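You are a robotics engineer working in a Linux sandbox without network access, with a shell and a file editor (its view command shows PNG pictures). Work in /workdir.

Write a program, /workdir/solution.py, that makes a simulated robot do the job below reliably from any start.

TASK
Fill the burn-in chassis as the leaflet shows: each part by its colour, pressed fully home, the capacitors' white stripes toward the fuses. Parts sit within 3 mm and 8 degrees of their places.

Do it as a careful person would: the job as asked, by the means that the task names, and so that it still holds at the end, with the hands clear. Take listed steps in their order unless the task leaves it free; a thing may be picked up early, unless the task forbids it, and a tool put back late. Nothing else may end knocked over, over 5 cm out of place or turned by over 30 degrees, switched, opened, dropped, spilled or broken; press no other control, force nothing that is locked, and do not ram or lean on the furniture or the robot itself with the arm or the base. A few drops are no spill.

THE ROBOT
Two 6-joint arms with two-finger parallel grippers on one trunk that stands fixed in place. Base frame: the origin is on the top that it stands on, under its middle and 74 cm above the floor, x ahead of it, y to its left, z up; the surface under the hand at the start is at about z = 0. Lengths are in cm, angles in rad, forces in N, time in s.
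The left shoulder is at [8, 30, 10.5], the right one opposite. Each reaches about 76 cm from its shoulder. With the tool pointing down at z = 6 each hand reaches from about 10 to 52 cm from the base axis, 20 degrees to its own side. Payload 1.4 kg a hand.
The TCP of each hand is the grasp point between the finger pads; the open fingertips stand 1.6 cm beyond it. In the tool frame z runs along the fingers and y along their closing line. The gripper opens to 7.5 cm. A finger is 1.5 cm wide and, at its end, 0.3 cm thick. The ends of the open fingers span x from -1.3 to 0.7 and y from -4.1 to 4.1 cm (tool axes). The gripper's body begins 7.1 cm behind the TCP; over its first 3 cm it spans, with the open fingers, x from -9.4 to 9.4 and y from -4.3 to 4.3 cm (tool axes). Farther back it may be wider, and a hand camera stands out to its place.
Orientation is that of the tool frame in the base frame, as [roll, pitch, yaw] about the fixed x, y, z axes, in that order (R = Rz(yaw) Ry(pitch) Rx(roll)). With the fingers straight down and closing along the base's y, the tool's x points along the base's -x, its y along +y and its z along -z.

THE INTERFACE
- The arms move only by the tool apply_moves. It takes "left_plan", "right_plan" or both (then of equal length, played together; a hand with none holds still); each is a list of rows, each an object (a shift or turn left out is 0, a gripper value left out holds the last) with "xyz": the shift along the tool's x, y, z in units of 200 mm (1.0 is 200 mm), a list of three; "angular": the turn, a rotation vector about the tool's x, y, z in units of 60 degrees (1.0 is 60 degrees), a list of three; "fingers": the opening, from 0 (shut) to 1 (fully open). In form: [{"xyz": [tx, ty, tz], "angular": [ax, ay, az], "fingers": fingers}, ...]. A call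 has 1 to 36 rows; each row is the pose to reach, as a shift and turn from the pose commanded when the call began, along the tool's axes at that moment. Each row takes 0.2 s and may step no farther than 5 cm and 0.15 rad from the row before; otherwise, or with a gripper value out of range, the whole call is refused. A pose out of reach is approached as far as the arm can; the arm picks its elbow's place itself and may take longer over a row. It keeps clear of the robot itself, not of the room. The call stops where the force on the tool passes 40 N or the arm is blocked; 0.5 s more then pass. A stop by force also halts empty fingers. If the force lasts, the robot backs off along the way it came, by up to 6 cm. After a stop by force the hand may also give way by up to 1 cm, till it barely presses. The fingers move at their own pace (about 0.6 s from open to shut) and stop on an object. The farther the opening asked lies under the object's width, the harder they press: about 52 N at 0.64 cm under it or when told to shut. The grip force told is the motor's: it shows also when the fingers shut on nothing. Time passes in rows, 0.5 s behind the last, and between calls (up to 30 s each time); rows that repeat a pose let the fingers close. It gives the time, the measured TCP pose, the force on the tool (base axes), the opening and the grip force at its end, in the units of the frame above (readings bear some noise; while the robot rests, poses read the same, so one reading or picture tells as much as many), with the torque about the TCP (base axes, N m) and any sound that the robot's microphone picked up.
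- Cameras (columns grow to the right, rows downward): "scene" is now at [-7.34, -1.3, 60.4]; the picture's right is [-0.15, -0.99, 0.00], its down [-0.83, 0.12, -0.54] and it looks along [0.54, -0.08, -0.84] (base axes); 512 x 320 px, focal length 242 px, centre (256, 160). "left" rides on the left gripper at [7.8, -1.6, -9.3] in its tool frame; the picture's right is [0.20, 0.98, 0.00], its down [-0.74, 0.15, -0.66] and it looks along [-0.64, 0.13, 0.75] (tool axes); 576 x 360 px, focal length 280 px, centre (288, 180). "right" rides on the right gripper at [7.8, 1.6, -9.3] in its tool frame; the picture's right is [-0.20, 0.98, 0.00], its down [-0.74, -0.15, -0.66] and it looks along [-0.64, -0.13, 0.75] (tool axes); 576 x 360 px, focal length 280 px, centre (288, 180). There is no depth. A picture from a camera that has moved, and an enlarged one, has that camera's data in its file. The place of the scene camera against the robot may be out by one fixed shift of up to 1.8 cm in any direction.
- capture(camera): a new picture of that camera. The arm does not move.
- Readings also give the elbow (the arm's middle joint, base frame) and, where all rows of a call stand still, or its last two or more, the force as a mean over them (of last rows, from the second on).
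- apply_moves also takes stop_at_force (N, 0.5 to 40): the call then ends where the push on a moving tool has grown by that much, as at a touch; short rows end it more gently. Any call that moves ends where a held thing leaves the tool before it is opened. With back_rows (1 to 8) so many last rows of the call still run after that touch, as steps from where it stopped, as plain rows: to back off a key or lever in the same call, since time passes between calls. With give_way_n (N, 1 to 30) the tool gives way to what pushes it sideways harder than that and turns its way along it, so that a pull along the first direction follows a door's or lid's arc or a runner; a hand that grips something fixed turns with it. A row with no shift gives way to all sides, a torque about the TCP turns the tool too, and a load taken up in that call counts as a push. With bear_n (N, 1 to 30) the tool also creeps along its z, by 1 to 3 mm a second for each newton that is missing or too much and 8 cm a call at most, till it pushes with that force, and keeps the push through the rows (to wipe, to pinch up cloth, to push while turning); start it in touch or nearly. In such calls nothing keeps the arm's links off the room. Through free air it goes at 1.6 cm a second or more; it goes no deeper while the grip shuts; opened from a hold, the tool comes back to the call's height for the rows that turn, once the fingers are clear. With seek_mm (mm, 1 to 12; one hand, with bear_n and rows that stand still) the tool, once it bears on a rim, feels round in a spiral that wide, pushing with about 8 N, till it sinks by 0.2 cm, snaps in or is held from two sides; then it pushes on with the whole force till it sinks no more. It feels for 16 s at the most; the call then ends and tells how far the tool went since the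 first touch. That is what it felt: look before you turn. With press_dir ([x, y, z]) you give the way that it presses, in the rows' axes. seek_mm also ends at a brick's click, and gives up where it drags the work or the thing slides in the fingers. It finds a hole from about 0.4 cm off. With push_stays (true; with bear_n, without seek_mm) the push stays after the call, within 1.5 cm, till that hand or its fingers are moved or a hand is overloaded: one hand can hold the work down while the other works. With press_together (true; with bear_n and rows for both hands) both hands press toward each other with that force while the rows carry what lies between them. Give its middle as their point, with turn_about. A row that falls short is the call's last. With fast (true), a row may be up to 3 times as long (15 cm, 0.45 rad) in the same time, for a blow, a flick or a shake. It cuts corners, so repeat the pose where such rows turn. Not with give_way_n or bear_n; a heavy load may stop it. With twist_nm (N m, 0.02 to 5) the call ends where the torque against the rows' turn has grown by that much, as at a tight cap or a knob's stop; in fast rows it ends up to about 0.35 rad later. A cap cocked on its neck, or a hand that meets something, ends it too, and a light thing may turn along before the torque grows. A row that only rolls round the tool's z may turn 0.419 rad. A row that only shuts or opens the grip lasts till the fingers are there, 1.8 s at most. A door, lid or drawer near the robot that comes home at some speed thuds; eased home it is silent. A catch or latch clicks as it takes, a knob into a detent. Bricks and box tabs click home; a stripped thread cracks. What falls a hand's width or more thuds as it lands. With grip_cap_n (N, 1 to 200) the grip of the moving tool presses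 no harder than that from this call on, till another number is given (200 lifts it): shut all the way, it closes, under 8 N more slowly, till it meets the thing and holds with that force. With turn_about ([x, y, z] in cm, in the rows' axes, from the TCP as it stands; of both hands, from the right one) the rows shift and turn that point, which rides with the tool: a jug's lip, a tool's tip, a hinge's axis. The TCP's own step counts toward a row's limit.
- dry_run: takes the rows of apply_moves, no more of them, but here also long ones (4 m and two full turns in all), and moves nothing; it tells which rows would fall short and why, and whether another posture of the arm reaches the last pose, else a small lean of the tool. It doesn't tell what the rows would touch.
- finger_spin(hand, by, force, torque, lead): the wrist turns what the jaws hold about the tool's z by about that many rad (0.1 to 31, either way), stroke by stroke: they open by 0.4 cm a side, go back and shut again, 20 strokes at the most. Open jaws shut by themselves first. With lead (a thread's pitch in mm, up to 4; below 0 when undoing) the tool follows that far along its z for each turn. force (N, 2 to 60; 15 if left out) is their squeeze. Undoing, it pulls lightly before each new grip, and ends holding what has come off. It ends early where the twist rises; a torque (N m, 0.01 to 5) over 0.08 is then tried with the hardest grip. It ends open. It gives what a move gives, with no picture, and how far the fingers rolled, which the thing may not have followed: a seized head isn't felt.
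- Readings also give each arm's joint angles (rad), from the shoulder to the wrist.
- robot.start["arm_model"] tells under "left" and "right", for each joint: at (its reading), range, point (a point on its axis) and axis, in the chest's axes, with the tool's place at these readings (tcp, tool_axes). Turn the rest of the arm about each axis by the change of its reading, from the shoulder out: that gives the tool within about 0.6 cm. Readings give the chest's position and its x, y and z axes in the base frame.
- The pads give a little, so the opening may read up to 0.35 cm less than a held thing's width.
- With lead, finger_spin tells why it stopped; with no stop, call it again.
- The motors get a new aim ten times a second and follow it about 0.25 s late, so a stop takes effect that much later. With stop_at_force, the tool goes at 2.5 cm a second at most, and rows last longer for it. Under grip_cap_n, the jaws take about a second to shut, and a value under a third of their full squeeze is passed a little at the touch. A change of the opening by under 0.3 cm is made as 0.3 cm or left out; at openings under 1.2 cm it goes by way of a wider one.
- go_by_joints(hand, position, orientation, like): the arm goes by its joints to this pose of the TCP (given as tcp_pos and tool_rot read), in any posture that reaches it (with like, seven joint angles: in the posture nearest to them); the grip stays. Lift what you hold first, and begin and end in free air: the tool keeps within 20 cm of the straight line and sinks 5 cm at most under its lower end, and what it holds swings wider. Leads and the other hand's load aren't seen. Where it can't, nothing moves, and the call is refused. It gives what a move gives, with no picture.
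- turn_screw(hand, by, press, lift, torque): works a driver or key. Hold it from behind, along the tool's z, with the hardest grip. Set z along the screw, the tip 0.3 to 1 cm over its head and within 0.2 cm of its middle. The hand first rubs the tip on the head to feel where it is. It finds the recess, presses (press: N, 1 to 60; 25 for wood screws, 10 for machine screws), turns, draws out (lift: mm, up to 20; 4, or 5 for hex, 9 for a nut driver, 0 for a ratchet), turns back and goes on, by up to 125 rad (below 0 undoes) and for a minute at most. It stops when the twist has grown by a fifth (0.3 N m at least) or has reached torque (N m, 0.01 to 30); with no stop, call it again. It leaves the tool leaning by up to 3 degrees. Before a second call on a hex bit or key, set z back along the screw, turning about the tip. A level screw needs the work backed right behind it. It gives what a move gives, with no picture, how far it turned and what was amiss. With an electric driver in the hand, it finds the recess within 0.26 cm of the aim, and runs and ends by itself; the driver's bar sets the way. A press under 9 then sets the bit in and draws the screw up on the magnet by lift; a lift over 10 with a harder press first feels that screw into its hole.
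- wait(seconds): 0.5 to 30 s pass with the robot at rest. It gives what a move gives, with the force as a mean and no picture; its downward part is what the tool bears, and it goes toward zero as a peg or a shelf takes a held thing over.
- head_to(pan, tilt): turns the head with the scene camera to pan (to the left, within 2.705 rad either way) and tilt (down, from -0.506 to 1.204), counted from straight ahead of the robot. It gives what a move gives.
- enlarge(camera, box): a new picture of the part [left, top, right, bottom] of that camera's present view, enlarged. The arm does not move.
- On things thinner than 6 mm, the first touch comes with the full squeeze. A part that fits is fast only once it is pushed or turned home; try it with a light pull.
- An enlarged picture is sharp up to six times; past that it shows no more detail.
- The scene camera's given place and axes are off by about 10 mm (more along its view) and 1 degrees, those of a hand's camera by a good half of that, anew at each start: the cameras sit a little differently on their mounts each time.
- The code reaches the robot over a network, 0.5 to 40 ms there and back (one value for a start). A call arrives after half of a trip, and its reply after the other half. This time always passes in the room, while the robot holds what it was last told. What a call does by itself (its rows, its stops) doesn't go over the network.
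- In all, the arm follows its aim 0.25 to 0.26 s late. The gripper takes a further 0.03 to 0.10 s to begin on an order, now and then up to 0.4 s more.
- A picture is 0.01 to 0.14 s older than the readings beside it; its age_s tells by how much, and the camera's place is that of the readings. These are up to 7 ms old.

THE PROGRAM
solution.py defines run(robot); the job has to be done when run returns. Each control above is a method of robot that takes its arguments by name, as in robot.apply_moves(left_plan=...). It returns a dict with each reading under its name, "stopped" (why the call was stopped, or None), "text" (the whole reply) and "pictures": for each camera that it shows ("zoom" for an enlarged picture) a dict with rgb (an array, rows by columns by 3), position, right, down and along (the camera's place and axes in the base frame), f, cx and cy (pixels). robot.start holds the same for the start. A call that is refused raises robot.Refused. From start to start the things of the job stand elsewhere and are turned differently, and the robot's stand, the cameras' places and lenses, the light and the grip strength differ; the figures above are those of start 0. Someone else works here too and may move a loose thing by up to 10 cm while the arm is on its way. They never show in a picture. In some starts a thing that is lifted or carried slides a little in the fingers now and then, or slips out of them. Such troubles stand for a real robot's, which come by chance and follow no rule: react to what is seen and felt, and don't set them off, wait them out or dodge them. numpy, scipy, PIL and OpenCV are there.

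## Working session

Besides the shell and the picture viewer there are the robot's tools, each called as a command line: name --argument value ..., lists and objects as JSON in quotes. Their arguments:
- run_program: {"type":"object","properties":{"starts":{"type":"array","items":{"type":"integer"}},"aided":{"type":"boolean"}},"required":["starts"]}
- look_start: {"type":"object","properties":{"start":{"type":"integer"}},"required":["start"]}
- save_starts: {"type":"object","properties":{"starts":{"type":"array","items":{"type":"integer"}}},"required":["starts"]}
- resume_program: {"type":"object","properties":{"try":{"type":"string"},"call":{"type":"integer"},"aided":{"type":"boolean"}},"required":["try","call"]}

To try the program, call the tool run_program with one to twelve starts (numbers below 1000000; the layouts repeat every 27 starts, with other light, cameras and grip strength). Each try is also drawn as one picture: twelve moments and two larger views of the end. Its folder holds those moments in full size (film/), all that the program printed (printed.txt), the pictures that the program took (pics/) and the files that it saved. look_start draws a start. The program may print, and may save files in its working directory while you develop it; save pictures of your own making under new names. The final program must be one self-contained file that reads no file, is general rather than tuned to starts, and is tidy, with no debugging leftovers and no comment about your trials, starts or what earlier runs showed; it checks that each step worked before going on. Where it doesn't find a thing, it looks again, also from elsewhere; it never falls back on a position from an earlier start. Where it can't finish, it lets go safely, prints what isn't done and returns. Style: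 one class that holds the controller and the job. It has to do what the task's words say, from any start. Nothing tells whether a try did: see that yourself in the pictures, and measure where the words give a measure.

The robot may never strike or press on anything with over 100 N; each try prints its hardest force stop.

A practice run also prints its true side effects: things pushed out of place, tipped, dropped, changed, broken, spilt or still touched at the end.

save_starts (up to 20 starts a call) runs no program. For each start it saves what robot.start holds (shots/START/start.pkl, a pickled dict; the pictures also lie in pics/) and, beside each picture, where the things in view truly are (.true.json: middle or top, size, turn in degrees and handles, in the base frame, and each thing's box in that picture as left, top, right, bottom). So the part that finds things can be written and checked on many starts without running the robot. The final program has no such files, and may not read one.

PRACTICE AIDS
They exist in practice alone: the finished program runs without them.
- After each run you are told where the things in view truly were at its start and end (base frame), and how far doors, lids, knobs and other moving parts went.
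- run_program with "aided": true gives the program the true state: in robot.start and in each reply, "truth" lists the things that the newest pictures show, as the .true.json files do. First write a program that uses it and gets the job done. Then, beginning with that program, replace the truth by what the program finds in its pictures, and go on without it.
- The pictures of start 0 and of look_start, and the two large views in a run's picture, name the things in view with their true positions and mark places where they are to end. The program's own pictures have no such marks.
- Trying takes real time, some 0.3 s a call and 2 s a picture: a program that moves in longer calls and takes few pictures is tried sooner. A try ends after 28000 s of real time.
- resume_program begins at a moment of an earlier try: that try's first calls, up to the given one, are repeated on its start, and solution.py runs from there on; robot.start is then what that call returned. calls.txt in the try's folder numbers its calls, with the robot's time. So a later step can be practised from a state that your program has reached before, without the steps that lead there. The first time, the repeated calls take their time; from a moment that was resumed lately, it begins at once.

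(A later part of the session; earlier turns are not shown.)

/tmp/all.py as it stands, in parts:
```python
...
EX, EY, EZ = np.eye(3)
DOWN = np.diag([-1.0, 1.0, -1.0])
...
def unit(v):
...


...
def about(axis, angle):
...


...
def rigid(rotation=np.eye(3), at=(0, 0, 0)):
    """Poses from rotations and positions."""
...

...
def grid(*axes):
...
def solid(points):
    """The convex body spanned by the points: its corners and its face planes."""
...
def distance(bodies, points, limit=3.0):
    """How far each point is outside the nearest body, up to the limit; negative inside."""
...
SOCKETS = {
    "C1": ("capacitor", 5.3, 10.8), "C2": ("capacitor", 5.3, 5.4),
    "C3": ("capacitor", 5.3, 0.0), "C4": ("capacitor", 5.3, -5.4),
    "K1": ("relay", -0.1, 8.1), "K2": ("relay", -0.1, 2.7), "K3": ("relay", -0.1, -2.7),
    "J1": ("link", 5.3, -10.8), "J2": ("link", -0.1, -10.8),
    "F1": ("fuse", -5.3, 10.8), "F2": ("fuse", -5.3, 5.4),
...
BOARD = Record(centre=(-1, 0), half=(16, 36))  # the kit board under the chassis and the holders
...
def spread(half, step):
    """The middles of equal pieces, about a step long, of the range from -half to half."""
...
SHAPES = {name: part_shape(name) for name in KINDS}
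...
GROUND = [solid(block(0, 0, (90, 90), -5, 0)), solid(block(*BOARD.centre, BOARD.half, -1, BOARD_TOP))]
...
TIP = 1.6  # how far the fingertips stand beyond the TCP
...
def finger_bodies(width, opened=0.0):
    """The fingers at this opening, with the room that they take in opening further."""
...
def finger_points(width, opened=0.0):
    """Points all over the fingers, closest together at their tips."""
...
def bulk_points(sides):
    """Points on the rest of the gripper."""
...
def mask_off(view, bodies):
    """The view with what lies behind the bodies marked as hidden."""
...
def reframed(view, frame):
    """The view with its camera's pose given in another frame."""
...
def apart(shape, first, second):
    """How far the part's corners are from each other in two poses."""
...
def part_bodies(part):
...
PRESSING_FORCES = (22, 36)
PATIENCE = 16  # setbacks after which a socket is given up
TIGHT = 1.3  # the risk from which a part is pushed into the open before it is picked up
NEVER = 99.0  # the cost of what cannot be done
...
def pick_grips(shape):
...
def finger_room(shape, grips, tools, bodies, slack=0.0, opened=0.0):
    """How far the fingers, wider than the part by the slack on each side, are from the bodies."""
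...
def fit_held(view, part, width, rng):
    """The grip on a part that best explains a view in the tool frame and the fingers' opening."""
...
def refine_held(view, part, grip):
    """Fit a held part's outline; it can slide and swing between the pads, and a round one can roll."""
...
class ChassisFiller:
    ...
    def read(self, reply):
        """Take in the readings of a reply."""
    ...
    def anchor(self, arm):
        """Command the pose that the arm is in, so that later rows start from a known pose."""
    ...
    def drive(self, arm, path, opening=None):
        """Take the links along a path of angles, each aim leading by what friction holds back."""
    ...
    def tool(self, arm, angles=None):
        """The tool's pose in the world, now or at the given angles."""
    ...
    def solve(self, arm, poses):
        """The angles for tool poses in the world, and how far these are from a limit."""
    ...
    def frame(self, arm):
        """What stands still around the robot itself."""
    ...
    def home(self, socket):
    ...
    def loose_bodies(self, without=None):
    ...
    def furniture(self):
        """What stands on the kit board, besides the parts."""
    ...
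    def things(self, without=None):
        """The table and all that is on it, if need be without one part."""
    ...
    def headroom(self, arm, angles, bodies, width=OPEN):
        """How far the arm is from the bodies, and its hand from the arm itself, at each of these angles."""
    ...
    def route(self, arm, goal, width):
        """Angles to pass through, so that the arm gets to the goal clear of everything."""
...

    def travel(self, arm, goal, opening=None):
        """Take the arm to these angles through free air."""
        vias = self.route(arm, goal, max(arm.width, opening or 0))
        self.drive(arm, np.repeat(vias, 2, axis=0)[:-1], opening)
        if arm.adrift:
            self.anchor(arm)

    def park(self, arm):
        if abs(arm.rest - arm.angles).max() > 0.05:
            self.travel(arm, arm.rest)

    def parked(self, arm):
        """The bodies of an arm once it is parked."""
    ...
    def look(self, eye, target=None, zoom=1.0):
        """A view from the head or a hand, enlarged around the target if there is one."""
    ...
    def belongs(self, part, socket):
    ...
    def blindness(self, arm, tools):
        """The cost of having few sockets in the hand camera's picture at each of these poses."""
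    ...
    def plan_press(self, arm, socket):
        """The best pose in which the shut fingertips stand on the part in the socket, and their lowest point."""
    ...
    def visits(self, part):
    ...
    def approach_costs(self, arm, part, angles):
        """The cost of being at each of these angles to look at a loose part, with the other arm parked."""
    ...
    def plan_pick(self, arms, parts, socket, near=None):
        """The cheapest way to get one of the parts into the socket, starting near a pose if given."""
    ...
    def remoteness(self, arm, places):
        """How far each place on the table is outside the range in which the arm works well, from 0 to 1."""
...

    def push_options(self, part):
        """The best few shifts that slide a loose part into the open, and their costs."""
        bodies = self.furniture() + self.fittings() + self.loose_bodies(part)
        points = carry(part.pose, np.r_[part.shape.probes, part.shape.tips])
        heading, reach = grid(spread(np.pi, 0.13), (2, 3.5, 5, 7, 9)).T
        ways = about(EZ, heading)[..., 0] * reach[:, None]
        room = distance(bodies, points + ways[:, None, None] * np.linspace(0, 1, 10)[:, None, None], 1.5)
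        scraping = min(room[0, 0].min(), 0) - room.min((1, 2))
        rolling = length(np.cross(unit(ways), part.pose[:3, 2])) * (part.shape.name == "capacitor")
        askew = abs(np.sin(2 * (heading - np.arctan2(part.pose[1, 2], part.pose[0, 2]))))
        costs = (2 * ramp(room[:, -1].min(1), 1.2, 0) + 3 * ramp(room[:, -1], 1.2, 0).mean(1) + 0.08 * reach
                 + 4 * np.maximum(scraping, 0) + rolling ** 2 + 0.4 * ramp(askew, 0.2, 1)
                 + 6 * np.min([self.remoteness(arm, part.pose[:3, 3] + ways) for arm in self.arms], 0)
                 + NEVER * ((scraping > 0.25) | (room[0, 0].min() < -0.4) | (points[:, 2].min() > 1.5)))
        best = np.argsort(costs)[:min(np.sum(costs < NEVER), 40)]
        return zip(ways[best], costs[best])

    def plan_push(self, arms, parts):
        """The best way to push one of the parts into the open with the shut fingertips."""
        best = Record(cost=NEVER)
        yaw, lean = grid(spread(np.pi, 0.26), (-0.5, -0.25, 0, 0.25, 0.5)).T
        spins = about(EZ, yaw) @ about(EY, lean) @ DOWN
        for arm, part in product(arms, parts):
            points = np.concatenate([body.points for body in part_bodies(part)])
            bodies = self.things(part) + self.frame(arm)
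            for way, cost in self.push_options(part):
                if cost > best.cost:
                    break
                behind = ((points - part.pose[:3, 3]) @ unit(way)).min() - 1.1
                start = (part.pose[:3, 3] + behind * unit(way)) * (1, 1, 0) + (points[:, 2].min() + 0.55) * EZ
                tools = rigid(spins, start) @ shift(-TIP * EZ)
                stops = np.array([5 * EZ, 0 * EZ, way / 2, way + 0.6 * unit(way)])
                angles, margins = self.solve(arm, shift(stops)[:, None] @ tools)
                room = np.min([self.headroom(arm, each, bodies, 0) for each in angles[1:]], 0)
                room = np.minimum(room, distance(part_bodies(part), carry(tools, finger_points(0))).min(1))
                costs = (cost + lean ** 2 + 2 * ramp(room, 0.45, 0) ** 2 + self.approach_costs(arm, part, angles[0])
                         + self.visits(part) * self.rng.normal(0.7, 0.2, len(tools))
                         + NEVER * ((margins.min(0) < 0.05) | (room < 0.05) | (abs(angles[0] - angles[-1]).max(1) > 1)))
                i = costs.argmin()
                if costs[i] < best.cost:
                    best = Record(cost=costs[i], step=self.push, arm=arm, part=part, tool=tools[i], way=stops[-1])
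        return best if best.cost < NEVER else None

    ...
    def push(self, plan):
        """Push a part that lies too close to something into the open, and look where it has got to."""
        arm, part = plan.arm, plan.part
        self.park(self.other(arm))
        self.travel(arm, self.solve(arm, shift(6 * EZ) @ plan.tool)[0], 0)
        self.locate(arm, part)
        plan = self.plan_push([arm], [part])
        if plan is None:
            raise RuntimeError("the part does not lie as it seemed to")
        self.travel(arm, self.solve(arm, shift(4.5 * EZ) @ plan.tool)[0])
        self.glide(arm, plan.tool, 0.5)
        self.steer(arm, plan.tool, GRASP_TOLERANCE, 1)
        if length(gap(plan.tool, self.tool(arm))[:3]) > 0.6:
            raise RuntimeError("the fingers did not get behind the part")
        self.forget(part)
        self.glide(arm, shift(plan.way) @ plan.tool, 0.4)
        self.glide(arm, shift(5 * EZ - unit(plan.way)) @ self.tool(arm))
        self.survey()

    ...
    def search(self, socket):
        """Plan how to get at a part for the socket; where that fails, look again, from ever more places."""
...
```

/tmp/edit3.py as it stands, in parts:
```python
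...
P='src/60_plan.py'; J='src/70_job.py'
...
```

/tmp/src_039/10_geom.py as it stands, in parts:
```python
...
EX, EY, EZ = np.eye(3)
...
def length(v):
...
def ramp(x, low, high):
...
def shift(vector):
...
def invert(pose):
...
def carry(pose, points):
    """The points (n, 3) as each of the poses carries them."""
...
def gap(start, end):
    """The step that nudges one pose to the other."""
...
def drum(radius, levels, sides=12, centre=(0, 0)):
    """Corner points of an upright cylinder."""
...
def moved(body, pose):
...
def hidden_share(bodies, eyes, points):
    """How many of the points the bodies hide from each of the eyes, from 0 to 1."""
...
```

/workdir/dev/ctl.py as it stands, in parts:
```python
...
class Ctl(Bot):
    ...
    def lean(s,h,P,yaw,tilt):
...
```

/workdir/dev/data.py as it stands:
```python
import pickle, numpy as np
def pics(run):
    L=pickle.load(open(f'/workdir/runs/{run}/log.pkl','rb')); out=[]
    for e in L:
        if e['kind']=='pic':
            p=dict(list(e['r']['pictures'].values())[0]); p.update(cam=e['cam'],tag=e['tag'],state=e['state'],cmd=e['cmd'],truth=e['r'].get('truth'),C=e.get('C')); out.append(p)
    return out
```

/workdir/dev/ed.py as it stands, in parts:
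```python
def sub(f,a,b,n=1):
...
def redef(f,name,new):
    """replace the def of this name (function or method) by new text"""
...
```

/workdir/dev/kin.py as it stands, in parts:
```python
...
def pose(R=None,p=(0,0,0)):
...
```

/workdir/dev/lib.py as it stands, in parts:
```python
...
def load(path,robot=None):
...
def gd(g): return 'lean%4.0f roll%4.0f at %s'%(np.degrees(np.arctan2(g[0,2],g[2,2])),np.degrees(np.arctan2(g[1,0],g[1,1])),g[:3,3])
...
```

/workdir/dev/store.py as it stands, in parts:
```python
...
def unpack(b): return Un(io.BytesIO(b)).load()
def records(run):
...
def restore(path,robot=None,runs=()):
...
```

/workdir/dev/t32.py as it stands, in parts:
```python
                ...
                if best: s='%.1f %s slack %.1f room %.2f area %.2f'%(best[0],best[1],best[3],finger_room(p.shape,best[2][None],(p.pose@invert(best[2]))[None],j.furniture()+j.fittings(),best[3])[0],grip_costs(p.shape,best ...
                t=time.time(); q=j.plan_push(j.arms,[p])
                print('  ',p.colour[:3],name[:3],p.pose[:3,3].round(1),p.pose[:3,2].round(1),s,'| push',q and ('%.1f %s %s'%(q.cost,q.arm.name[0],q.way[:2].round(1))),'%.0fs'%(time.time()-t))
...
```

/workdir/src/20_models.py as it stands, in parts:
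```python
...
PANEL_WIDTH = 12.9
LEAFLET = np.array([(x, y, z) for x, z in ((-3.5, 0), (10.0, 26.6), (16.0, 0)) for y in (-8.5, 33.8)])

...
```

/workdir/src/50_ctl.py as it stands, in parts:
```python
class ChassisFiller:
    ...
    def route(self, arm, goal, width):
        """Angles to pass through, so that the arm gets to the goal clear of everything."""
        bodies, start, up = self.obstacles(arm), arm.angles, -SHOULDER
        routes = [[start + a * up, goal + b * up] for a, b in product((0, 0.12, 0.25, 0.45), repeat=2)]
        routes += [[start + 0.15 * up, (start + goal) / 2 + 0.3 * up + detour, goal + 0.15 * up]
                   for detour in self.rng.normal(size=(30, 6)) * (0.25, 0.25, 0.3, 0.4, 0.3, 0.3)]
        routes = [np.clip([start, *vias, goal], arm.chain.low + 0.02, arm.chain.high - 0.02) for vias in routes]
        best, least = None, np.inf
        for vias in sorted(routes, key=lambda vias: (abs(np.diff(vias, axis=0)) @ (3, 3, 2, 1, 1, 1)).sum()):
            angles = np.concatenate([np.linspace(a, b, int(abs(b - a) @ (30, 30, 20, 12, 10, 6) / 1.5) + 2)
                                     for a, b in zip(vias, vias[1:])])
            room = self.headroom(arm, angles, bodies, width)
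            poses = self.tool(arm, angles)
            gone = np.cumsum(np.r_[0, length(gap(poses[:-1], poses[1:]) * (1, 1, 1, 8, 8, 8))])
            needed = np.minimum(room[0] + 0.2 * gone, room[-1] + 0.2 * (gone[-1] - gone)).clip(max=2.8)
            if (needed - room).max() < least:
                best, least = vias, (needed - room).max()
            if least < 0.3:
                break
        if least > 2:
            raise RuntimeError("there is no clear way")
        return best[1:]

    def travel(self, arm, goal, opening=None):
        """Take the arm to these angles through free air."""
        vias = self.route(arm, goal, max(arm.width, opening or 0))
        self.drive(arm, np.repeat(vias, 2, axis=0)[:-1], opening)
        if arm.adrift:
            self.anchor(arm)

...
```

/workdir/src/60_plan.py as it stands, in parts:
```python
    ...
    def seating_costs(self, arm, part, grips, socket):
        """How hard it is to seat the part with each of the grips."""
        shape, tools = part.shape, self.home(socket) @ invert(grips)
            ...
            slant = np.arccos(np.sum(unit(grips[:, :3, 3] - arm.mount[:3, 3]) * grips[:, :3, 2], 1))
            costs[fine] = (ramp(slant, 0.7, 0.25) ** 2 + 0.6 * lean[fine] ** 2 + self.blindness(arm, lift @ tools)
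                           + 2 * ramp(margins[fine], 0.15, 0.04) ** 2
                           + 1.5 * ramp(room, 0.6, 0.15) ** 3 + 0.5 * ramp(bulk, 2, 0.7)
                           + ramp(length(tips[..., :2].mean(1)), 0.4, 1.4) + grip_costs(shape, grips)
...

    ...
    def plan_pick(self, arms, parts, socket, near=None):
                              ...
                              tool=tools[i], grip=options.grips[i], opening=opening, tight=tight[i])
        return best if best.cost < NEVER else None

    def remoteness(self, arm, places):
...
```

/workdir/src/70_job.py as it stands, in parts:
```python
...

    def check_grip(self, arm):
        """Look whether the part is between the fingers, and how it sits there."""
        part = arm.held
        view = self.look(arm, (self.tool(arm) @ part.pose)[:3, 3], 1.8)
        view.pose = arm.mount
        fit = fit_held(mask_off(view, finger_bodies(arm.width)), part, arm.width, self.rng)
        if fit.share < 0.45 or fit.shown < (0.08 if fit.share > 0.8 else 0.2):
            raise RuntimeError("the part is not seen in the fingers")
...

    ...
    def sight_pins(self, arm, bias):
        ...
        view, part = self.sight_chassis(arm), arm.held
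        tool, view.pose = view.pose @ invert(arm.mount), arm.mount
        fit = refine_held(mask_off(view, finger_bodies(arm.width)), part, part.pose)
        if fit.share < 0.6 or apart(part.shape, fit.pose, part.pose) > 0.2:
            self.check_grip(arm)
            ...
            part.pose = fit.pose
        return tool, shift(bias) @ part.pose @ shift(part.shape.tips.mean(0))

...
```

View /tmp/a.png

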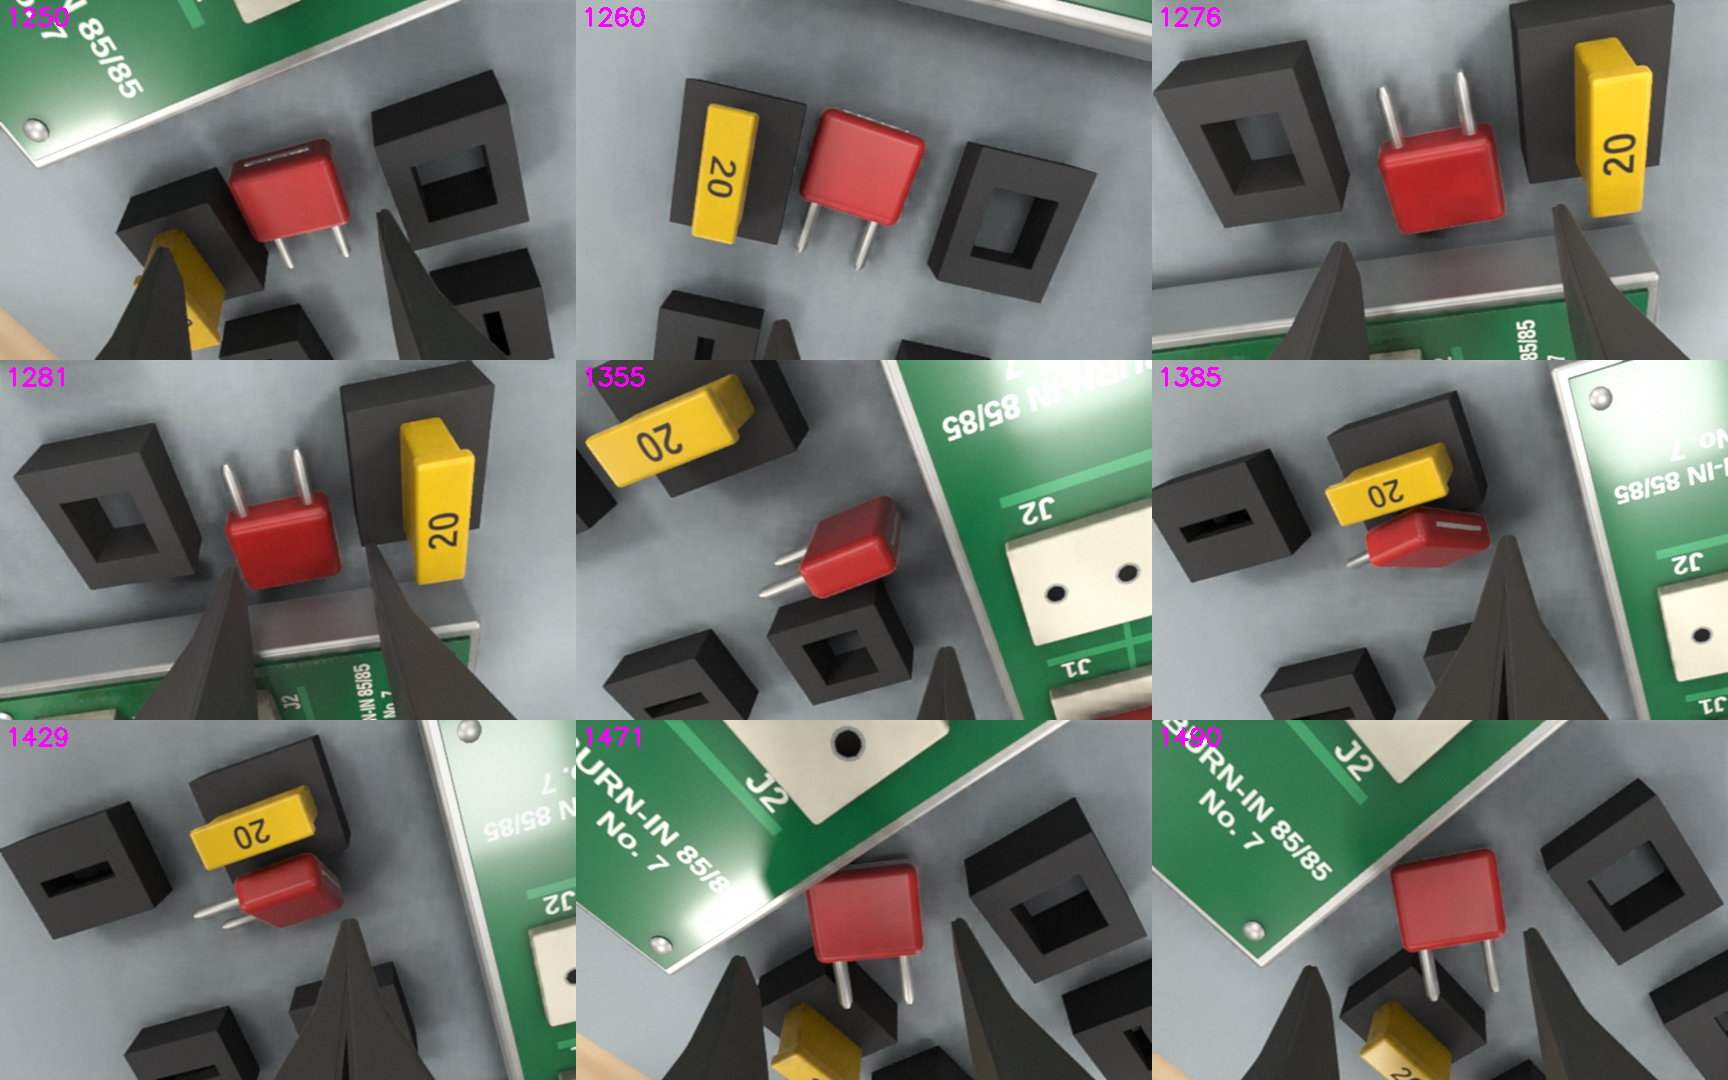

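```bash
cd /workdir; python3 - <<'EOF'
import re,glob,numpy as np
np.set_printoptions(suppress=True,precision=2,linewidth=200)
for f in sorted(glob.glob('runs/039_start*/out.txt')):
    E={'left':[],'right':[]}; arm=None
    for l in open(f):
        if 'PICK' in l or 'PUSH' in l: arm='left' if ' left ' in l else 'right'
        m=re.search(r'located.*err \[(.*)\]',l)
        if m and int(l[1:5])<940: E[arm].append([float(x) for x in m.group(1).split()])
    print(f[5:16],*[(a,len(e),np.median(e,0),np.percentile(abs(np.array(e)),90,0)) for a,e in E.items() if e])
EOF
python3 - <<'EOF'
import json,glob
f=sorted(glob.glob('/workdir/shots/*/*scene.true.json')+glob.glob('/workdir/shots/*/pics/*scene.true.json'))[0]
for t in json.load(open(f))['things']:
    if 'burn' in t['name']: print(t)
exec(open('/workdir/dev/lib.py').read())
for s in (54,57,61,65,66,67,68,69,70,71):
    import os
    st=sorted(glob.glob(f'/workdir/runs/039_start{s}/s*.pkl'))[0]; j=restore(st.split('runs/')[1]); P=j.leaflet[0].points; print(s,P[0],P[1],P[4], j._org)
j=restore('039_start54/s321.pkl'); arm=j.arms[0]
print(j.tool(arm)); 
for a in j.arms:
    p=j.plan_press(a,'C3'); print(a.name,p.cost,j.tool(a,p.raised)[:3,3],j.tool(a,p.raised)[:3,2],p.raised,a.angles)
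j2=restore('039_start54/s324.pkl'); print(j2.tool(j2.arms[0]),j2.arms[0].angles,j2.arms[0].width)
EOF
```

```text
039_start54 ('left', 8, array([0.01, 0.21, 0.08]), array([0.12, 0.31, 0.18])) ('right', 9, array([-0.02, -0.07,  0.16]), array([0.14, 0.31, 0.25]))
039_start57 ('left', 6, array([0.04, 0.27, 0.16]), array([0.18, 0.3 , 0.35])) ('right', 8, array([ 0.09, -0.07,  0.08]), array([0.25, 0.28, 0.17]))
039_start61 ('left', 7, array([0.24, 0.09, 0.04]), array([0.31, 0.16, 0.12])) ('right', 8, array([-0.07, -0.15,  0.13]), array([0.21, 0.32, 0.24]))
039_start65 ('left', 13, array([0.02, 0.2 , 0.05]), array([0.4 , 0.34, 0.18])) ('right', 7, array([ 0.08, -0.06,  0.09]), array([0.84, 0.24, 0.28]))
039_start66 ('left', 3, array([-0.01,  0.26,  0.02]), array([0.05, 0.36, 0.09])) ('right', 6, array([ 0.17, -0.43,  0.19]), array([0.31, 0.66, 0.33]))
039_start67 ('left', 10, array([0.08, 0.06, 0.1 ]), array([0.26, 0.12, 0.16])) ('right', 6, array([0.09, 0.02, 0.1 ]), array([0.15, 0.17, 0.23]))
039_start68 ('left', 3, array([0.18, 0.14, 0.01]), array([0.26, 0.23, 0.32])) ('right', 15, array([ 0.15, -0.22,  0.24]), array([0.46, 0.34, 0.39]))
039_start69 ('left', 7, array([0.12, 0.23, 0.22]), array([0.24, 0.43, 0.49])) ('right', 13, array([ 0.06, -0.12,  0.14]), array([0.13, 0.26, 0.3 ]))
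039_start70 ('left', 5, array([0.09, 0.23, 0.08]), array([0.26, 0.33, 0.19])) ('right', 9, array([ 0.04, -0.13,  0.19]), array([0.19, 0.29, 0.58]))
039_start71 ('left', 5, array([-0.03,  0.21,  0.01]), array([0.45, 0.45, 0.19])) ('right', 11, array([ 0.04, -0.18,  0.14]), array([0.18, 0.33, 0.32]))
{'name': 'burn-in chassis', 'centre': [37.5, -6.0, 2.5], 'size': [28.4, 17.4, 3.4], 'yaw': -90.0, 'tilt': 0, 'foot_top_z': [0.8, 4.2], 'box': [205, 112, 307, 173]}
{'name': 'burn-in kit board', 'centre': [36.5, -6.0, 1.3], 'size': [72.0, 32.0, 2.6], 'yaw': -90.0, 'tilt': 0, 'foot_top_z': [0.0, 2.6], 'box': [125, 97, 380, 213]}
{'name': 'burn-in leaflet', 'centre': [63.5, -13.0, 13.3], 'size': [42.0, 19.3, 26.5], 'yaw': -90.0, 'tilt': 0, 'foot_top_z': [0.0, 26.5], 'box': [187, 0, 331, 111]}
54 [ 15.82 -27.99   0.  ] [15.79 14.31  0.  ] [ 35.32 -27.97   0.  ] [37.5 -6.   0. ]
57 [ 15.83 -27.96   0.  ] [15.82 14.34  0.  ] [ 35.33 -27.96   0.  ] [ 37.5 -11.    0. ]
61 [ 16.75 -29.29   0.  ] [15.9  13.01  0.  ] [ 36.24 -28.89   0.  ] [ 37.5 -11.    0. ]
65 [ 15.78 -27.91   0.  ] [15.96 14.39  0.  ] [ 35.28 -27.99   0.  ] [ 37.5 -16.    0. ]
66 [ 15.85 -27.99   0.  ] [16.08 14.31  0.  ] [ 35.35 -28.09   0.  ] [ 37.5 -16.    0. ]
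67 [ 15.9  -28.01   0.  ] [15.8  14.29  0.  ] [ 35.4  -27.96   0.  ] [37.5 -6.   0. ]
68 [ 16.49 -31.19   0.  ] [16.02 11.11  0.  ] [ 35.99 -30.97   0.  ] [ 37.5 -16.    0. ]
69 [ 15.79 -27.92   0.  ] [15.98 14.38  0.  ] [ 35.29 -28.01   0.  ] [ 37.5 -16.    0. ]
70 [ 15.9  -27.95   0.  ] [15.95 14.35  0.  ] [ 35.4  -27.98   0.  ] [ 32.5 -21.    0. ]
71 [ 15.79 -27.95   0.  ] [15.87 14.35  0.  ] [ 35.29 -27.99   0.  ] [ 37.5 -16.    0. ]
[[-0.81  0.01  0.59  5.26]
 [ 0.03  1.    0.01  0.15]
 [-0.59  0.02 -0.81 10.8 ]
 [ 0.    0.    0.    1.  ]]
left 0.5473596471330942 [ 5.36  0.35 11.12] [ 0.38 -0.21 -0.9 ] [-0.81  0.28 -0.42 -0.35 -0.14 -0.24] [-0.89  0.23 -0.31 -0.42 -0.49 -0.73]
right 0.9814618898029578 [ 5.53  0.42 11.12] [ 0.16  0.25 -0.96] [ 0.57  0.15 -0.2  -0.23 -0.1  -0.42] [-1.3  -0.53  0.36 -0.06  0.01 -0.  ]
[[-0.8   0.48  0.36  5.5 ]
 [ 0.44  0.88 -0.2   0.35]
 [-0.42  0.   -0.91 10.11]
 [ 0.    0.    0.    1.  ]] [-0.81  0.3  -0.43 -0.35 -0.14 -0.23] 0.0
```

```bash
cd /workdir; cp -r src /tmp/src_040; python3 - <<'EOF'
exec(open('/workdir/dev/ed.py').read())
# A: occlusion by fittings
sub('70_job','''    def check_grip(self, arm):
        """Look whether the part is between the fingers, and how it sits there."""
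        part = arm.held
        view = self.look(arm, (self.tool(arm) @ part.pose)[:3, 3], 1.8)
        view.pose = arm.mount
        fit = fit_held(mask_off(view, finger_bodies(arm.width)), part, arm.width, self.rng)
''','''    def grip_view(self, arm, view):
        """A view of the held part, in the tool frame and with what may hide the part masked off."""
        tool = view.pose @ invert(arm.mount)
        fittings = [moved(body, invert(tool)) for body in self.fittings()]
        return mask_off(reframed(view, tool), finger_bodies(arm.width) + fittings)

    def check_grip(self, arm):
        """Look whether the part is between the fingers, and how it sits there."""
        part = arm.held
        view = self.look(arm, (self.tool(arm) @ part.pose)[:3, 3], 1.8)
        fit = fit_held(self.grip_view(arm, view), part, arm.width, self.rng)
''')
sub('70_job','''        tool, view.pose = view.pose @ invert(arm.mount), arm.mount
        fit = refine_held(mask_off(view, finger_bodies(arm.width)), part, part.pose)
''','''        fit = refine_held(self.grip_view(arm, view), part, part.pose)
''')
sub('70_job','''        return tool, shift(bias) @ part.pose @ shift(part.shape.tips.mean(0))''','''        return view.pose @ invert(arm.mount), shift(bias) @ part.pose @ shift(part.shape.tips.mean(0))''')
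sub('60_plan','''            costs[fine] = (ramp(slant, 0.7, 0.25) ** 2 + 0.6 * lean[fine] ** 2 + self.blindness(arm, lift @ tools)
                           + 2 * ramp(margins[fine], 0.15, 0.04) ** 2
''','''            hidden = hidden_share(self.fittings(part), (tools @ arm.mount)[:, :3, 3],
                                  carry(self.home(socket), drum(1.2, (0, shape.half[2]), 4)) + 0.6 * EZ)
            costs[fine] = (ramp(slant, 0.7, 0.25) ** 2 + 0.6 * lean[fine] ** 2 + self.blindness(arm, lift @ tools)
                           + 2 * ramp(margins[fine], 0.15, 0.04) ** 2 + 2.5 * hidden
''')
# G: ease into the goal
sub('50_ctl','''        """Take the arm to these angles through free air."""
        vias = self.route(arm, goal, max(arm.width, opening or 0))
        self.drive(arm, np.repeat(vias, 2, axis=0)[:-1], opening)
''','''        """Take the arm to these angles through free air, slowing down at the end so as not to overshoot."""
        *vias, last, goal = self.route(arm, goal, max(arm.width, opening or 0))
        way = length(gap(self.tool(arm, last), self.tool(arm, goal)) * (1, 1, 1, 12, 12, 12))
        easing = [goal + (last - goal) * left / way for left in (4.5, 2.2, 0.8) if left < way]
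        self.drive(arm, [*np.repeat(vias + [last], 2, axis=0)[2:], *easing, goal], opening)
''')
sub('50_ctl','''        return best[1:]
''','''        return best
''')
sub('50_ctl','"""Angles to pass through, so that the arm gets to the goal clear of everything."""','"""Angles to pass through, from the present ones on, so that the arm gets to the goal clear of everything."""')
sub('20_models','((-3.5, 0), (10.0, 26.6), (16.0, 0))','((-3.0, 0), (10.5, 26.6), (16.4, 0))')
EOF
cat dev/ed.py; sed -n 60,122p src/10_geom.py
```

```text
def sub(f,a,b,n=1):
    f='/workdir/'+(f if '/' in f else 'src/'+f+'.py'); s=open(f).read(); assert a in s,(f,a); open(f,'w').write(s.replace(a,b,n))
def redef(f,name,new):
    """replace the def of this name (function or method) by new text"""
    import re
    f='/workdir/'+(f if '/' in f else 'src/'+f+'.py'); s=open(f).read(); m=re.search(r'^( *)def '+name+r'\(',s,re.M); assert m,(f,name)
    ind=len(m.group(1)); e=re.compile(r'\n+(?= {0,%d}\S)'%ind).search(s,m.end()); end=e.start() if e else len(s.rstrip('\n'))
    open(f,'w').write(s[:m.start()]+new.strip('\n')+s[end:])
    return rigid(turn(step[..., 3:]) @ pose[..., :3, :3], pose[..., :3, 3] + step[..., :3])


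def gap(start, end):
    """The step that nudges one pose to the other."""
    spin = rotvec(end[..., :3, :3] @ start[..., :3, :3].swapaxes(-1, -2))
    return np.concatenate([end[..., :3, 3] - start[..., :3, 3], spin], -1)


def levelled(pose):
    """The pose set flat on the table."""
    return rigid(about(EZ, np.arctan2(pose[1, 0], pose[0, 0])), pose[:3, 3] * (1, 1, 0))


def grid(*axes):
    return np.stack(np.meshgrid(*axes, indexing="ij"), -1).reshape(-1, len(axes)).astype(float)


def corners(centre, half):
    return np.asarray(centre) + grid(*[(-h, h) for h in half])


def drum(radius, levels, sides=12, centre=(0, 0)):
    """Corner points of an upright cylinder."""
    angle, z = grid(np.arange(sides) * 2 * np.pi / sides, levels).T
    return np.c_[centre[0] + radius * np.cos(angle), centre[1] + radius * np.sin(angle), z]


def solid(points):
    """The convex body spanned by the points: its corners and its face planes."""
    planes = np.unique(ConvexHull(points).equations.round(4) + 0.0, axis=0)
    return Record(points=np.asarray(points, float), planes=planes)


def moved(body, pose):
    return Record(points=carry(pose, body.points), planes=body.planes @ invert(pose))


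def distance(bodies, points, limit=3.0):
    """How far each point is outside the nearest body, up to the limit; negative inside."""
    flat = np.ascontiguousarray(points.reshape(-1, 3).T, np.float32)
    nearest = np.full(flat.shape[1], limit, np.float32)
    for body in bodies:
        near = np.ones(len(nearest), bool)
        for axis, low, high in zip(flat, body.points.min(0), body.points.max(0)):
            near &= (axis > np.float32(low - limit)) & (axis < np.float32(high + limit))
        index = np.flatnonzero(near)
        planes = body.planes.astype(np.float32)
        outside = (planes[:, :3] @ flat.take(index, 1) + planes[:, 3:]).max(0)
        nearest[index] = np.minimum(nearest[index], outside)
    return nearest.reshape(points.shape[:-1])


def pierce(body, origin, rays):
    """How many ray lengths from the origin each ray enters the body; infinite if it misses."""
    height = body.planes[:, :3] @ origin + body.planes[:, 3]
    rate = body.planes[:, :3] @ rays.T + 1e-12
    cross = -height[:, None] / rate
    enter = np.where(rate < 0, cross, 0).max(0)
    leave = np.where(rate > 0, cross, np.inf).min(0)
    return np.where(enter < leave, enter, np.inf)
```

```bash
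cd /workdir; python3 - <<'EOF'
exec(open('/workdir/dev/ed.py').read())
sub('50_ctl','''        return best
''','''        return best[1:]
''')
sub('50_ctl','"""Angles to pass through, from the present ones on, so that the arm gets to the goal clear of everything."""','"""Angles to pass through, so that the arm gets to the goal clear of everything."""')
redef('50_ctl','travel','''
    def travel(self, arm, goal, opening=None):
        """Take the arm to these angles through free air, slowing down at the end so as not to overshoot."""
        *vias, goal = self.route(arm, goal, max(arm.width, opening or 0))
        vias = [via for via in vias for _ in range(2) if (via != goal).any()]
        last = vias[-1] if vias else arm.angles
        way = length(gap(self.tool(arm, last), self.tool(arm, goal)) * (1, 1, 1, 12, 12, 12))
        easing = [goal + (last - goal) * left / way for left in (4.5, 2.2, 0.8) if left < way]
        self.drive(arm, [*vias, *easing, goal], opening)
        if arm.adrift:
            self.anchor(arm)
''')
# E: pushes
redef('60_plan','push_options','''
    def push_options(self, part):
        """The best few shifts that slide a loose part into the open, and their costs."""
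        bodies = self.furniture() + self.fittings() + self.loose_bodies(part)
        points = carry(part.pose, np.r_[part.shape.probes, part.shape.tips])
        heading, reach = grid(spread(np.pi, 0.1), (2, 3.5, 5, 7, 9, 11.5, 14)).T
        ways = about(EZ, heading)[..., 0] * reach[:, None]
        tracks, ends = points + ways[:, None, None] * np.linspace(0, 1, 12)[:, None, None], part.pose[:3, 3] + ways
        room, ground = distance(bodies, tracks, 1.5), distance(GROUND, tracks, 1.5)
        scraping = np.max([min(each[0, 0].min(), 0) - each.min((1, 2)) for each in (room, ground)], 0)
        brink = abs((abs(ends[:, :2] - BOARD.centre) - BOARD.half).max(1))
        rolling = length(np.cross(unit(ways), part.pose[:3, 2])) * (part.shape.name == "capacitor")
        askew = abs(np.sin(2 * (heading - np.arctan2(part.pose[1, 2], part.pose[0, 2]))))
        costs = (2.5 * ramp(room[:, -1].min(1), 1.4, 0) + 5 * ramp(room[:, -1], 1.4, 0).mean(1) + 0.06 * reach
                 + 4 * np.maximum(scraping, 0) + rolling ** 2 + 0.4 * ramp(askew, 0.2, 1) + 0.8 * ramp(brink, 3.5, 1.5)
                 + 6 * np.min([self.remoteness(arm, ends) for arm in self.arms], 0)
                 + NEVER * ((scraping > 0.25) | (room[0, 0].min() < -0.4) | (points[:, 2].min() > 1.5)))
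        best = np.argsort(costs)[:min(np.sum(costs < NEVER), 60)]
        return zip(ways[best], costs[best])

    def push_stroke(self, arm, part, way, forked):
        """The best way for the arm to push a part so far, with its fingertips shut or, more steadily, apart."""
        points = np.concatenate([body.points for body in part_bodies(part)])
        opening = forked * max(0.4 * np.ptp(points @ np.cross(EZ, unit(way))), 1.2)
        yaw, lean = grid(np.arange(0, 24, 12 if forked else 1) * np.pi / 12, (-0.5, -0.25, 0, 0.25, 0.5)).T
        behind = ((points - part.pose[:3, 3]) @ unit(way)).min() - 1.1
        start = (part.pose[:3, 3] + behind * unit(way)) * (1, 1, 0) + (points[:, 2].min() + 0.55) * EZ
        tools = rigid(about(EZ, yaw + np.arctan2(way[1], way[0])) @ about(EY, lean) @ DOWN, start) @ shift(-TIP * EZ)
        stops = np.r_[[5 * EZ], np.linspace(0, way + 0.6 * unit(way), 2 + int(length(way) / 2.5))]
        angles, margins = self.solve(arm, shift(stops)[:, None] @ tools)
        room = self.headroom(arm, np.concatenate(angles[1:]), self.things(part) + self.frame(arm), opening)
        room = np.minimum(room.reshape(-1, len(tools)).min(0),
                          distance(part_bodies(part), carry(tools, finger_points(opening))).min(1))
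        costs = (lean ** 2 + 2 * ramp(room, 0.45, 0) ** 2 + self.approach_costs(arm, part, angles[0])
                 + (not forked) * 0.15 * length(way) + self.visits(part) * self.rng.normal(0.7, 0.2, len(tools))
                 + NEVER * ((margins.min(0) < 0.05) | (room < 0.05) | (abs(angles[0] - angles[-1]).max(1) > 1)))
        return Record(cost=costs.min(), step=self.push, arm=arm, part=part, tool=tools[costs.argmin()],
                      way=stops[-1], opening=opening)
''')
redef('60_plan','plan_push','''
    def plan_push(self, arms, parts):
        """The best way to push one of the parts into the open."""
        best = Record(cost=NEVER)
        for part in parts:
            for (way, cost), arm, forked in product(self.push_options(part), arms, (True, False)):
                if cost + (not forked) * 0.15 * length(way) < best.cost:
                    plan = self.push_stroke(arm, part, way, forked)
                    plan.cost += cost
                    best = plan if plan.cost < best.cost else best
        return best if best.cost < NEVER else None
''')
sub('70_job','''        self.travel(arm, self.solve(arm, shift(4.5 * EZ) @ plan.tool)[0])
''','''        self.travel(arm, self.solve(arm, shift(4.5 * EZ) @ plan.tool)[0], plan.opening)
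''')
sub('40_plan','PATIENCE = 16','PATIENCE = 30')
EOF
cat dev/t32.py; cat > dev/t45.py <<'EOF'
exec(open('/workdir/dev/lib.py').read())
# plans for loose parts at states: run/sN colour
for a in sys.argv[1:]:
    st,col=a.split(':'); j=restore(st+'.pkl'); j.leaflet=[solid(j.leaflet[0].points+(0.5,0,0))] if '039' in st else j.leaflet; j.visited=[]
    for p in j.loose:
        if p.colour!=col: continue
        s=next(s for s in SOCKETS if j.belongs(p,s) and s not in j.placed)
        t=time.time(); k=j.plan_pick(j.arms,[p],s); t1=time.time(); u=j.plan_push(j.arms,[p])
        print(st,p.pose[:3,3],p.pose[:3,2],'PICK',k and ('%.2f'%k.cost,k.arm.name,k.tight,gd(k.grip)),'PUSH',u and ('%.2f'%u.cost,u.arm.name,u.way,'%.1f'%u.opening),'%.1f %.1f'%(t1-t,time.time()-t1))
EOF
ls runs/039_start66/ | tr '\n' ' '; python3 dev/t45.py 039_start66/s1258:red 039_start66/s1293:red 039_start66/s1368:red 039_start66/s1478:red 039_start66/s369:brown 039_start66/s520:brown 039_start54/s727:red 039_start54/s823:red 039_start54/s886:red
```

```text
exec(open('/workdir/dev/lib.py').read())
def first(run): return restore(f'{run}/s%d.pkl'%min(int(f.split('/s')[-1][:-4]) for f in glob.glob(f'/workdir/runs/{run}/s*.pkl')))
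ChassisFiller.push=None; ims=[];lab=[]
for d in sorted(glob.glob(f'/workdir/runs/{sys.argv[1]}*')):
    run=d.split('/')[-1]; j=first(run); allp=list(j.loose); print(run,len(allp)); j.visited=[]
    for a in j.arms: a.rest=inverse(a.chain,PARKING[a.name])[0]
    for k,name in enumerate(KINDS):
        j.loose=[p for p in allp if list(KINDS).index(p.shape.name)>=k]
        j.placed={s:Record(shape=SHAPES[v[0]]) for s,v in SOCKETS.items() if list(KINDS).index(v[0])<k}
        for p in [p for p in j.loose if p.shape.name==name]:
            best=None
            for arm in j.arms:
                o=j.pick_options(arm,p)
                if o and (best is None or o.risks.min()<best[0]): i=o.risks.argmin(); best=(o.risks[i],arm.name[0],o.grips[i],o.slacks[i])
            if best is None or best[0]>.9:
                s='NONE'
                if best: s='%.1f %s slack %.1f room %.2f area %.2f'%(best[0],best[1],best[3],finger_room(p.shape,best[2][None],(p.pose@invert(best[2]))[None],j.furniture()+j.fittings(),best[3])[0],grip_costs(p.shape,best[2][None])[0])
                t=time.time(); q=j.plan_push(j.arms,[p])
                print('  ',p.colour[:3],name[:3],p.pose[:3,3].round(1),p.pose[:3,2].round(1),s,'| push',q and ('%.1f %s %s'%(q.cost,q.arm.name[0],q.way[:2].round(1))),'%.0fs'%(time.time()-t))
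                if q and (best is None or best[0]>TIGHT):
                    im=overlay(p.view,p.shape,p.pose); wire(p.view,[moved(b,q.tool) for b in finger_bodies(0)[:2]],im); wire(p.view,[moved(p.shape.body,shift(q.way)@p.pose)],im,col=(0,0,255)); ims.append(im); lab.append(run[9:])
mont(ims[:12],4,400,labels=lab[:12])
calls.txt end.pkl film film.png out.txt pics printed.txt s1009.pkl s1025.pkl s1051.pkl s107.pkl s1070.pkl s1083.pkl s1098.pkl s1112.pkl s1149.pkl s1160.pkl s1172.pkl s1181.pkl s1186.pkl s1201.pkl s1214.pkl s122.pkl s1237.pkl s1248.pkl s1250.pkl s1258.pkl s1273.pkl s1283.pkl s1293.pkl s1302.pkl s1312.pkl s1321.pkl s1331.pkl s134.pkl s1342.pkl s1353.pkl s1368.pkl s1383.pkl s1398.pkl s1427.pkl s1454.pkl s1469.pkl s1471.pkl s1478.pkl s1480.pkl s1488.pkl s149.pkl s1490.pkl s1497.pkl s1508.pkl s1532.pkl s1543.pkl s1556.pkl s1573.pkl s1688.pkl s1691.pkl s1714.pkl s1725.pkl s1743.pkl s1758.pkl s1778.pkl s1789.pkl s1801.pkl s1816.pkl s1836.pkl s217.pkl s228.pkl s241.pkl s244.pkl s253.pkl s267.pkl s281.pkl s302.pkl s369.pkl s451.pkl s520.pkl s600.pkl s645.pkl s649.pkl s699.pkl s702.pkl s73.pkl s759.pkl s781.pkl s783.pkl s792.pkl s794.pkl s802.pkl s814.pkl s82.pkl s830.pkl s855.pkl s90.pkl s923.pkl s931.pkl s943.pkl s985.pkl s99.pkl s996.pkl solution.py vis.pkl 039_start66/s1258 [ -3.47 -18.58   1.49] [-0.08 -1.    0.01] PICK None PUSH ('1.05', 'right', array([  1.09, -14.56,   0.  ]), '1.4') 0.1 0.2
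039_start66/s1293 [ -3.14 -16.85   1.36] [ 0.04 -1.   -0.05] PICK ('8.36', 'right', np.True_, 'lean  90 roll   0 at [0.58 0.   1.45]') PUSH None 2.2 4.2
039_start66/s1368 [ -4.52 -18.31   2.47] [ 0.01 -1.   -0.04] PICK None PUSH ('3.81', 'right', array([ 0.97, -5.51,  0.  ]), '0.0') 0.1 5.9
039_start66/s1478 [ -3.27 -16.64   2.14] [-0.44 -0.81  0.38] PICK ('8.51', 'right', np.True_, 'lean 105 roll   0 at [-0.56  0.    1.75]') PUSH ('6.57', 'right', array([ 2.55, -0.52,  0.  ]), '0.0') 2.2 3.1
039_start54/s727 [ 16.48 -31.71   1.35] [-0.88  0.27  0.39] PICK None PUSH ('5.14', 'right', array([-1.91,  1.77,  0.  ]), '0.0') 2.1 4.6
```

```bash
cd /workdir; cat > dev/t46.py <<'EOF'
exec(open('/workdir/dev/lib.py').read())
def why(j,arm,part):
    shape, loose = part.shape, j.loose_bodies(part)
    walls = j.furniture() + j.fittings() + j.frame(arm)
    grips = pick_grips(shape); grips = grips[(part.pose @ invert(grips))[:, 2, 2] < -0.35]
    tools = part.pose @ invert(grips); n0=len(grips)
    angles, margins = j.solve(arm, np.array([tools, tools @ shift(-4.5 * EZ), shift(2 * EZ) @ tools]))
    m=margins.min(0)>.03; g=finger_room(shape, grips, tools, GROUND, 0.4) > -0.03
    room=finger_room(shape, grips, tools, walls, .3); bulk = distance(GROUND + walls + loose, carry(tools, bulk_points([arm.side]))).min(-1)
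    print('   ',arm.name,n0,'reach',m.sum(),'ground',g.sum(),'both',(m&g).sum(),'room',(m&g&(room>-.3)).sum(),'bulk',(m&g&(room>-.3)&(bulk>.5)).sum(),'best room',room[m&g].max(initial=-9))
for run,st,col,ns in (('039_start66',451,'brown',(248,800)),('039_start54',823,'red',(729,910))):
    j=restore(f'{run}/s{st}.pkl'); j.leaflet=[solid(j.leaflet[0].points+(0.5,0,0))]; j.visited=[]; k=0
    for kind,n,b in records(run):
        if kind=='recognise' and ns[0]<=n<=ns[1]:
            r=unpack(b); a=unpack(r['args'])
            if r['out'] is not None and r['out'][0,3]>14 and k<6:
                k+=1; name='capacitor' if col=='brown' else 'link'
                p=Record(shape=SHAPES[name],colour=col,pose=r['out'],view=a[0][0]); s='C3' if col=='brown' else 'J2'
                print(run,n,p.pose[:3,3],p.pose[:3,2],'leaflet room %.2f'%distance(j.leaflet,carry(p.pose,p.shape.probes)).min())
                why(j,j.arms[1],p); u=j.plan_push(j.arms,[p]); q=j.plan_pick(j.arms,[p],s)
                print('    PICK',q and ('%.2f'%q.cost,q.arm.name,q.tight,gd(q.grip)),'PUSH',u and ('%.2f'%u.cost,u.arm.name,u.way,'%.1f'%u.opening))
EOF
python3 dev/t46.py
```

```text
039_start66 375 [18.31 17.86  1.34] [ 1.    0.02 -0.01] leaflet room 2.27
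    right 2220 reach 272 ground 733 both 89 room 75 bulk 0 best room 1.5
    PICK ('7.87', 'left', np.False_, 'lean -60 roll-165 at [0.77 0.   0.86]') PUSH None
039_start66 410 [ 15.59 -11.77   2.24] [-0.05 -0.99  0.11] leaflet room 0.36
    right 2220 reach 783 ground 1402 both 337 room 306 bulk 214 best room 0.6972236633300781
    PICK ('3.93', 'right', np.False_, 'lean  90 roll -30 at [0.89 0.   1.3 ]') PUSH ('5.02', 'right', array([-1.25, -5.46,  0.  ]), '0.0')
039_start66 411 [18.61 18.05  1.36] [ 1.   -0.05  0.03] leaflet room 2.43
    right 2190 reach 263 ground 784 both 99 room 88 bulk 0 best room 1.5
    PICK ('8.05', 'left', np.False_, 'lean -60 roll-165 at [0.77 0.   1.01]') PUSH None
039_start66 494 [23.13 44.98  2.4 ] [ 0.06 -0.09  0.99] leaflet room 3.00
    right 3360 reach 0 ground 2952 both 0 room 0 bulk 0 best room -9.0
    PICK ('1.83', 'left', np.False_, 'lean-135 roll-165 at [0.63 0.   1.43]') PUSH ('7.11', 'left', array([-9.66, 10.95,  0.  ]), '0.0')
039_start66 495 [20.02 45.48  1.5 ] [-1.    0.01  0.07] leaflet room 3.00
    right 2190 reach 0 ground 980 both 0 room 0 bulk 0 best room -9.0
    PICK ('1.93', 'left', np.False_, 'lean 120 roll  90 at [-0.77  0.    1.24]') PUSH ('2.74', 'left', array([-9.3 ,  2.37,  0.  ]), '0.0')
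039_start66 502 [18.37 18.03  1.24] [ 1.    0.08 -0.02] leaflet room 2.33
    right 2190 reach 270 ground 649 both 77 room 65 bulk 0 best room 1.5
    PICK ('8.54', 'left', np.False_, 'lean -60 roll  15 at [-0.77  0.    1.74]') PUSH None
039_start54 729 [ 16.81 -31.67   1.11] [-0.95  0.27  0.13] leaflet room 1.83
    right 298 reach 60 ground 224 both 60 room 60 bulk 18 best room 1.0507278442382812
    PICK None PUSH ('5.16', 'right', array([-2.57,  0.39,  0.  ]), '0.0')
039_start54 739 [ 17.32 -30.68   0.47] [-0.85  0.53 -0.04] leaflet room 0.69
    right 268 reach 60 ground 69 both 14 room 14 bulk 0 best room -0.0772552490234375
    PICK None PUSH ('6.06', 'right', array([ 0.95, -2.42,  0.  ]), '0.0')
039_start54 756 [ 15.6  -27.25   1.68] [ 0.88  0.33 -0.33] leaflet room -0.09
    right 358 reach 90 ground 128 both 25 room 18 bulk 12 best room 1.1470041275024414
    PICK ('3.43', 'right', np.False_, 'lean -45 roll 180 at [-0.41  0.    1.71]') PUSH None
039_start54 763 [ 16.5  -30.19   1.22] [-0.04  0.02  1.  ] leaflet room 0.60
    right 540 reach 195 ground 313 both 107 room 95 bulk 28 best room 1.4754619598388672
    PICK None PUSH ('6.36', 'right', array([ 0.45, -2.56,  0.  ]), '0.0')
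039_start54 776 [ 17.43 -30.53   0.86] [-0.98  0.13 -0.17] leaflet room 0.83
    right 268 reach 50 ground 162 both 36 room 24 bulk 1 best room 0.2390594482421875
    PICK None PUSH None
039_start54 829 [ 16.55 -30.21   1.28] [-0.15  0.08  0.98] leaflet room 0.69
    right 540 reach 210 ground 338 both 132 room 118 bulk 36 best room 1.4920072555541992
    PICK None PUSH ('6.45', 'right', array([ 0.45, -2.56,  0.  ]), '0.0')
```

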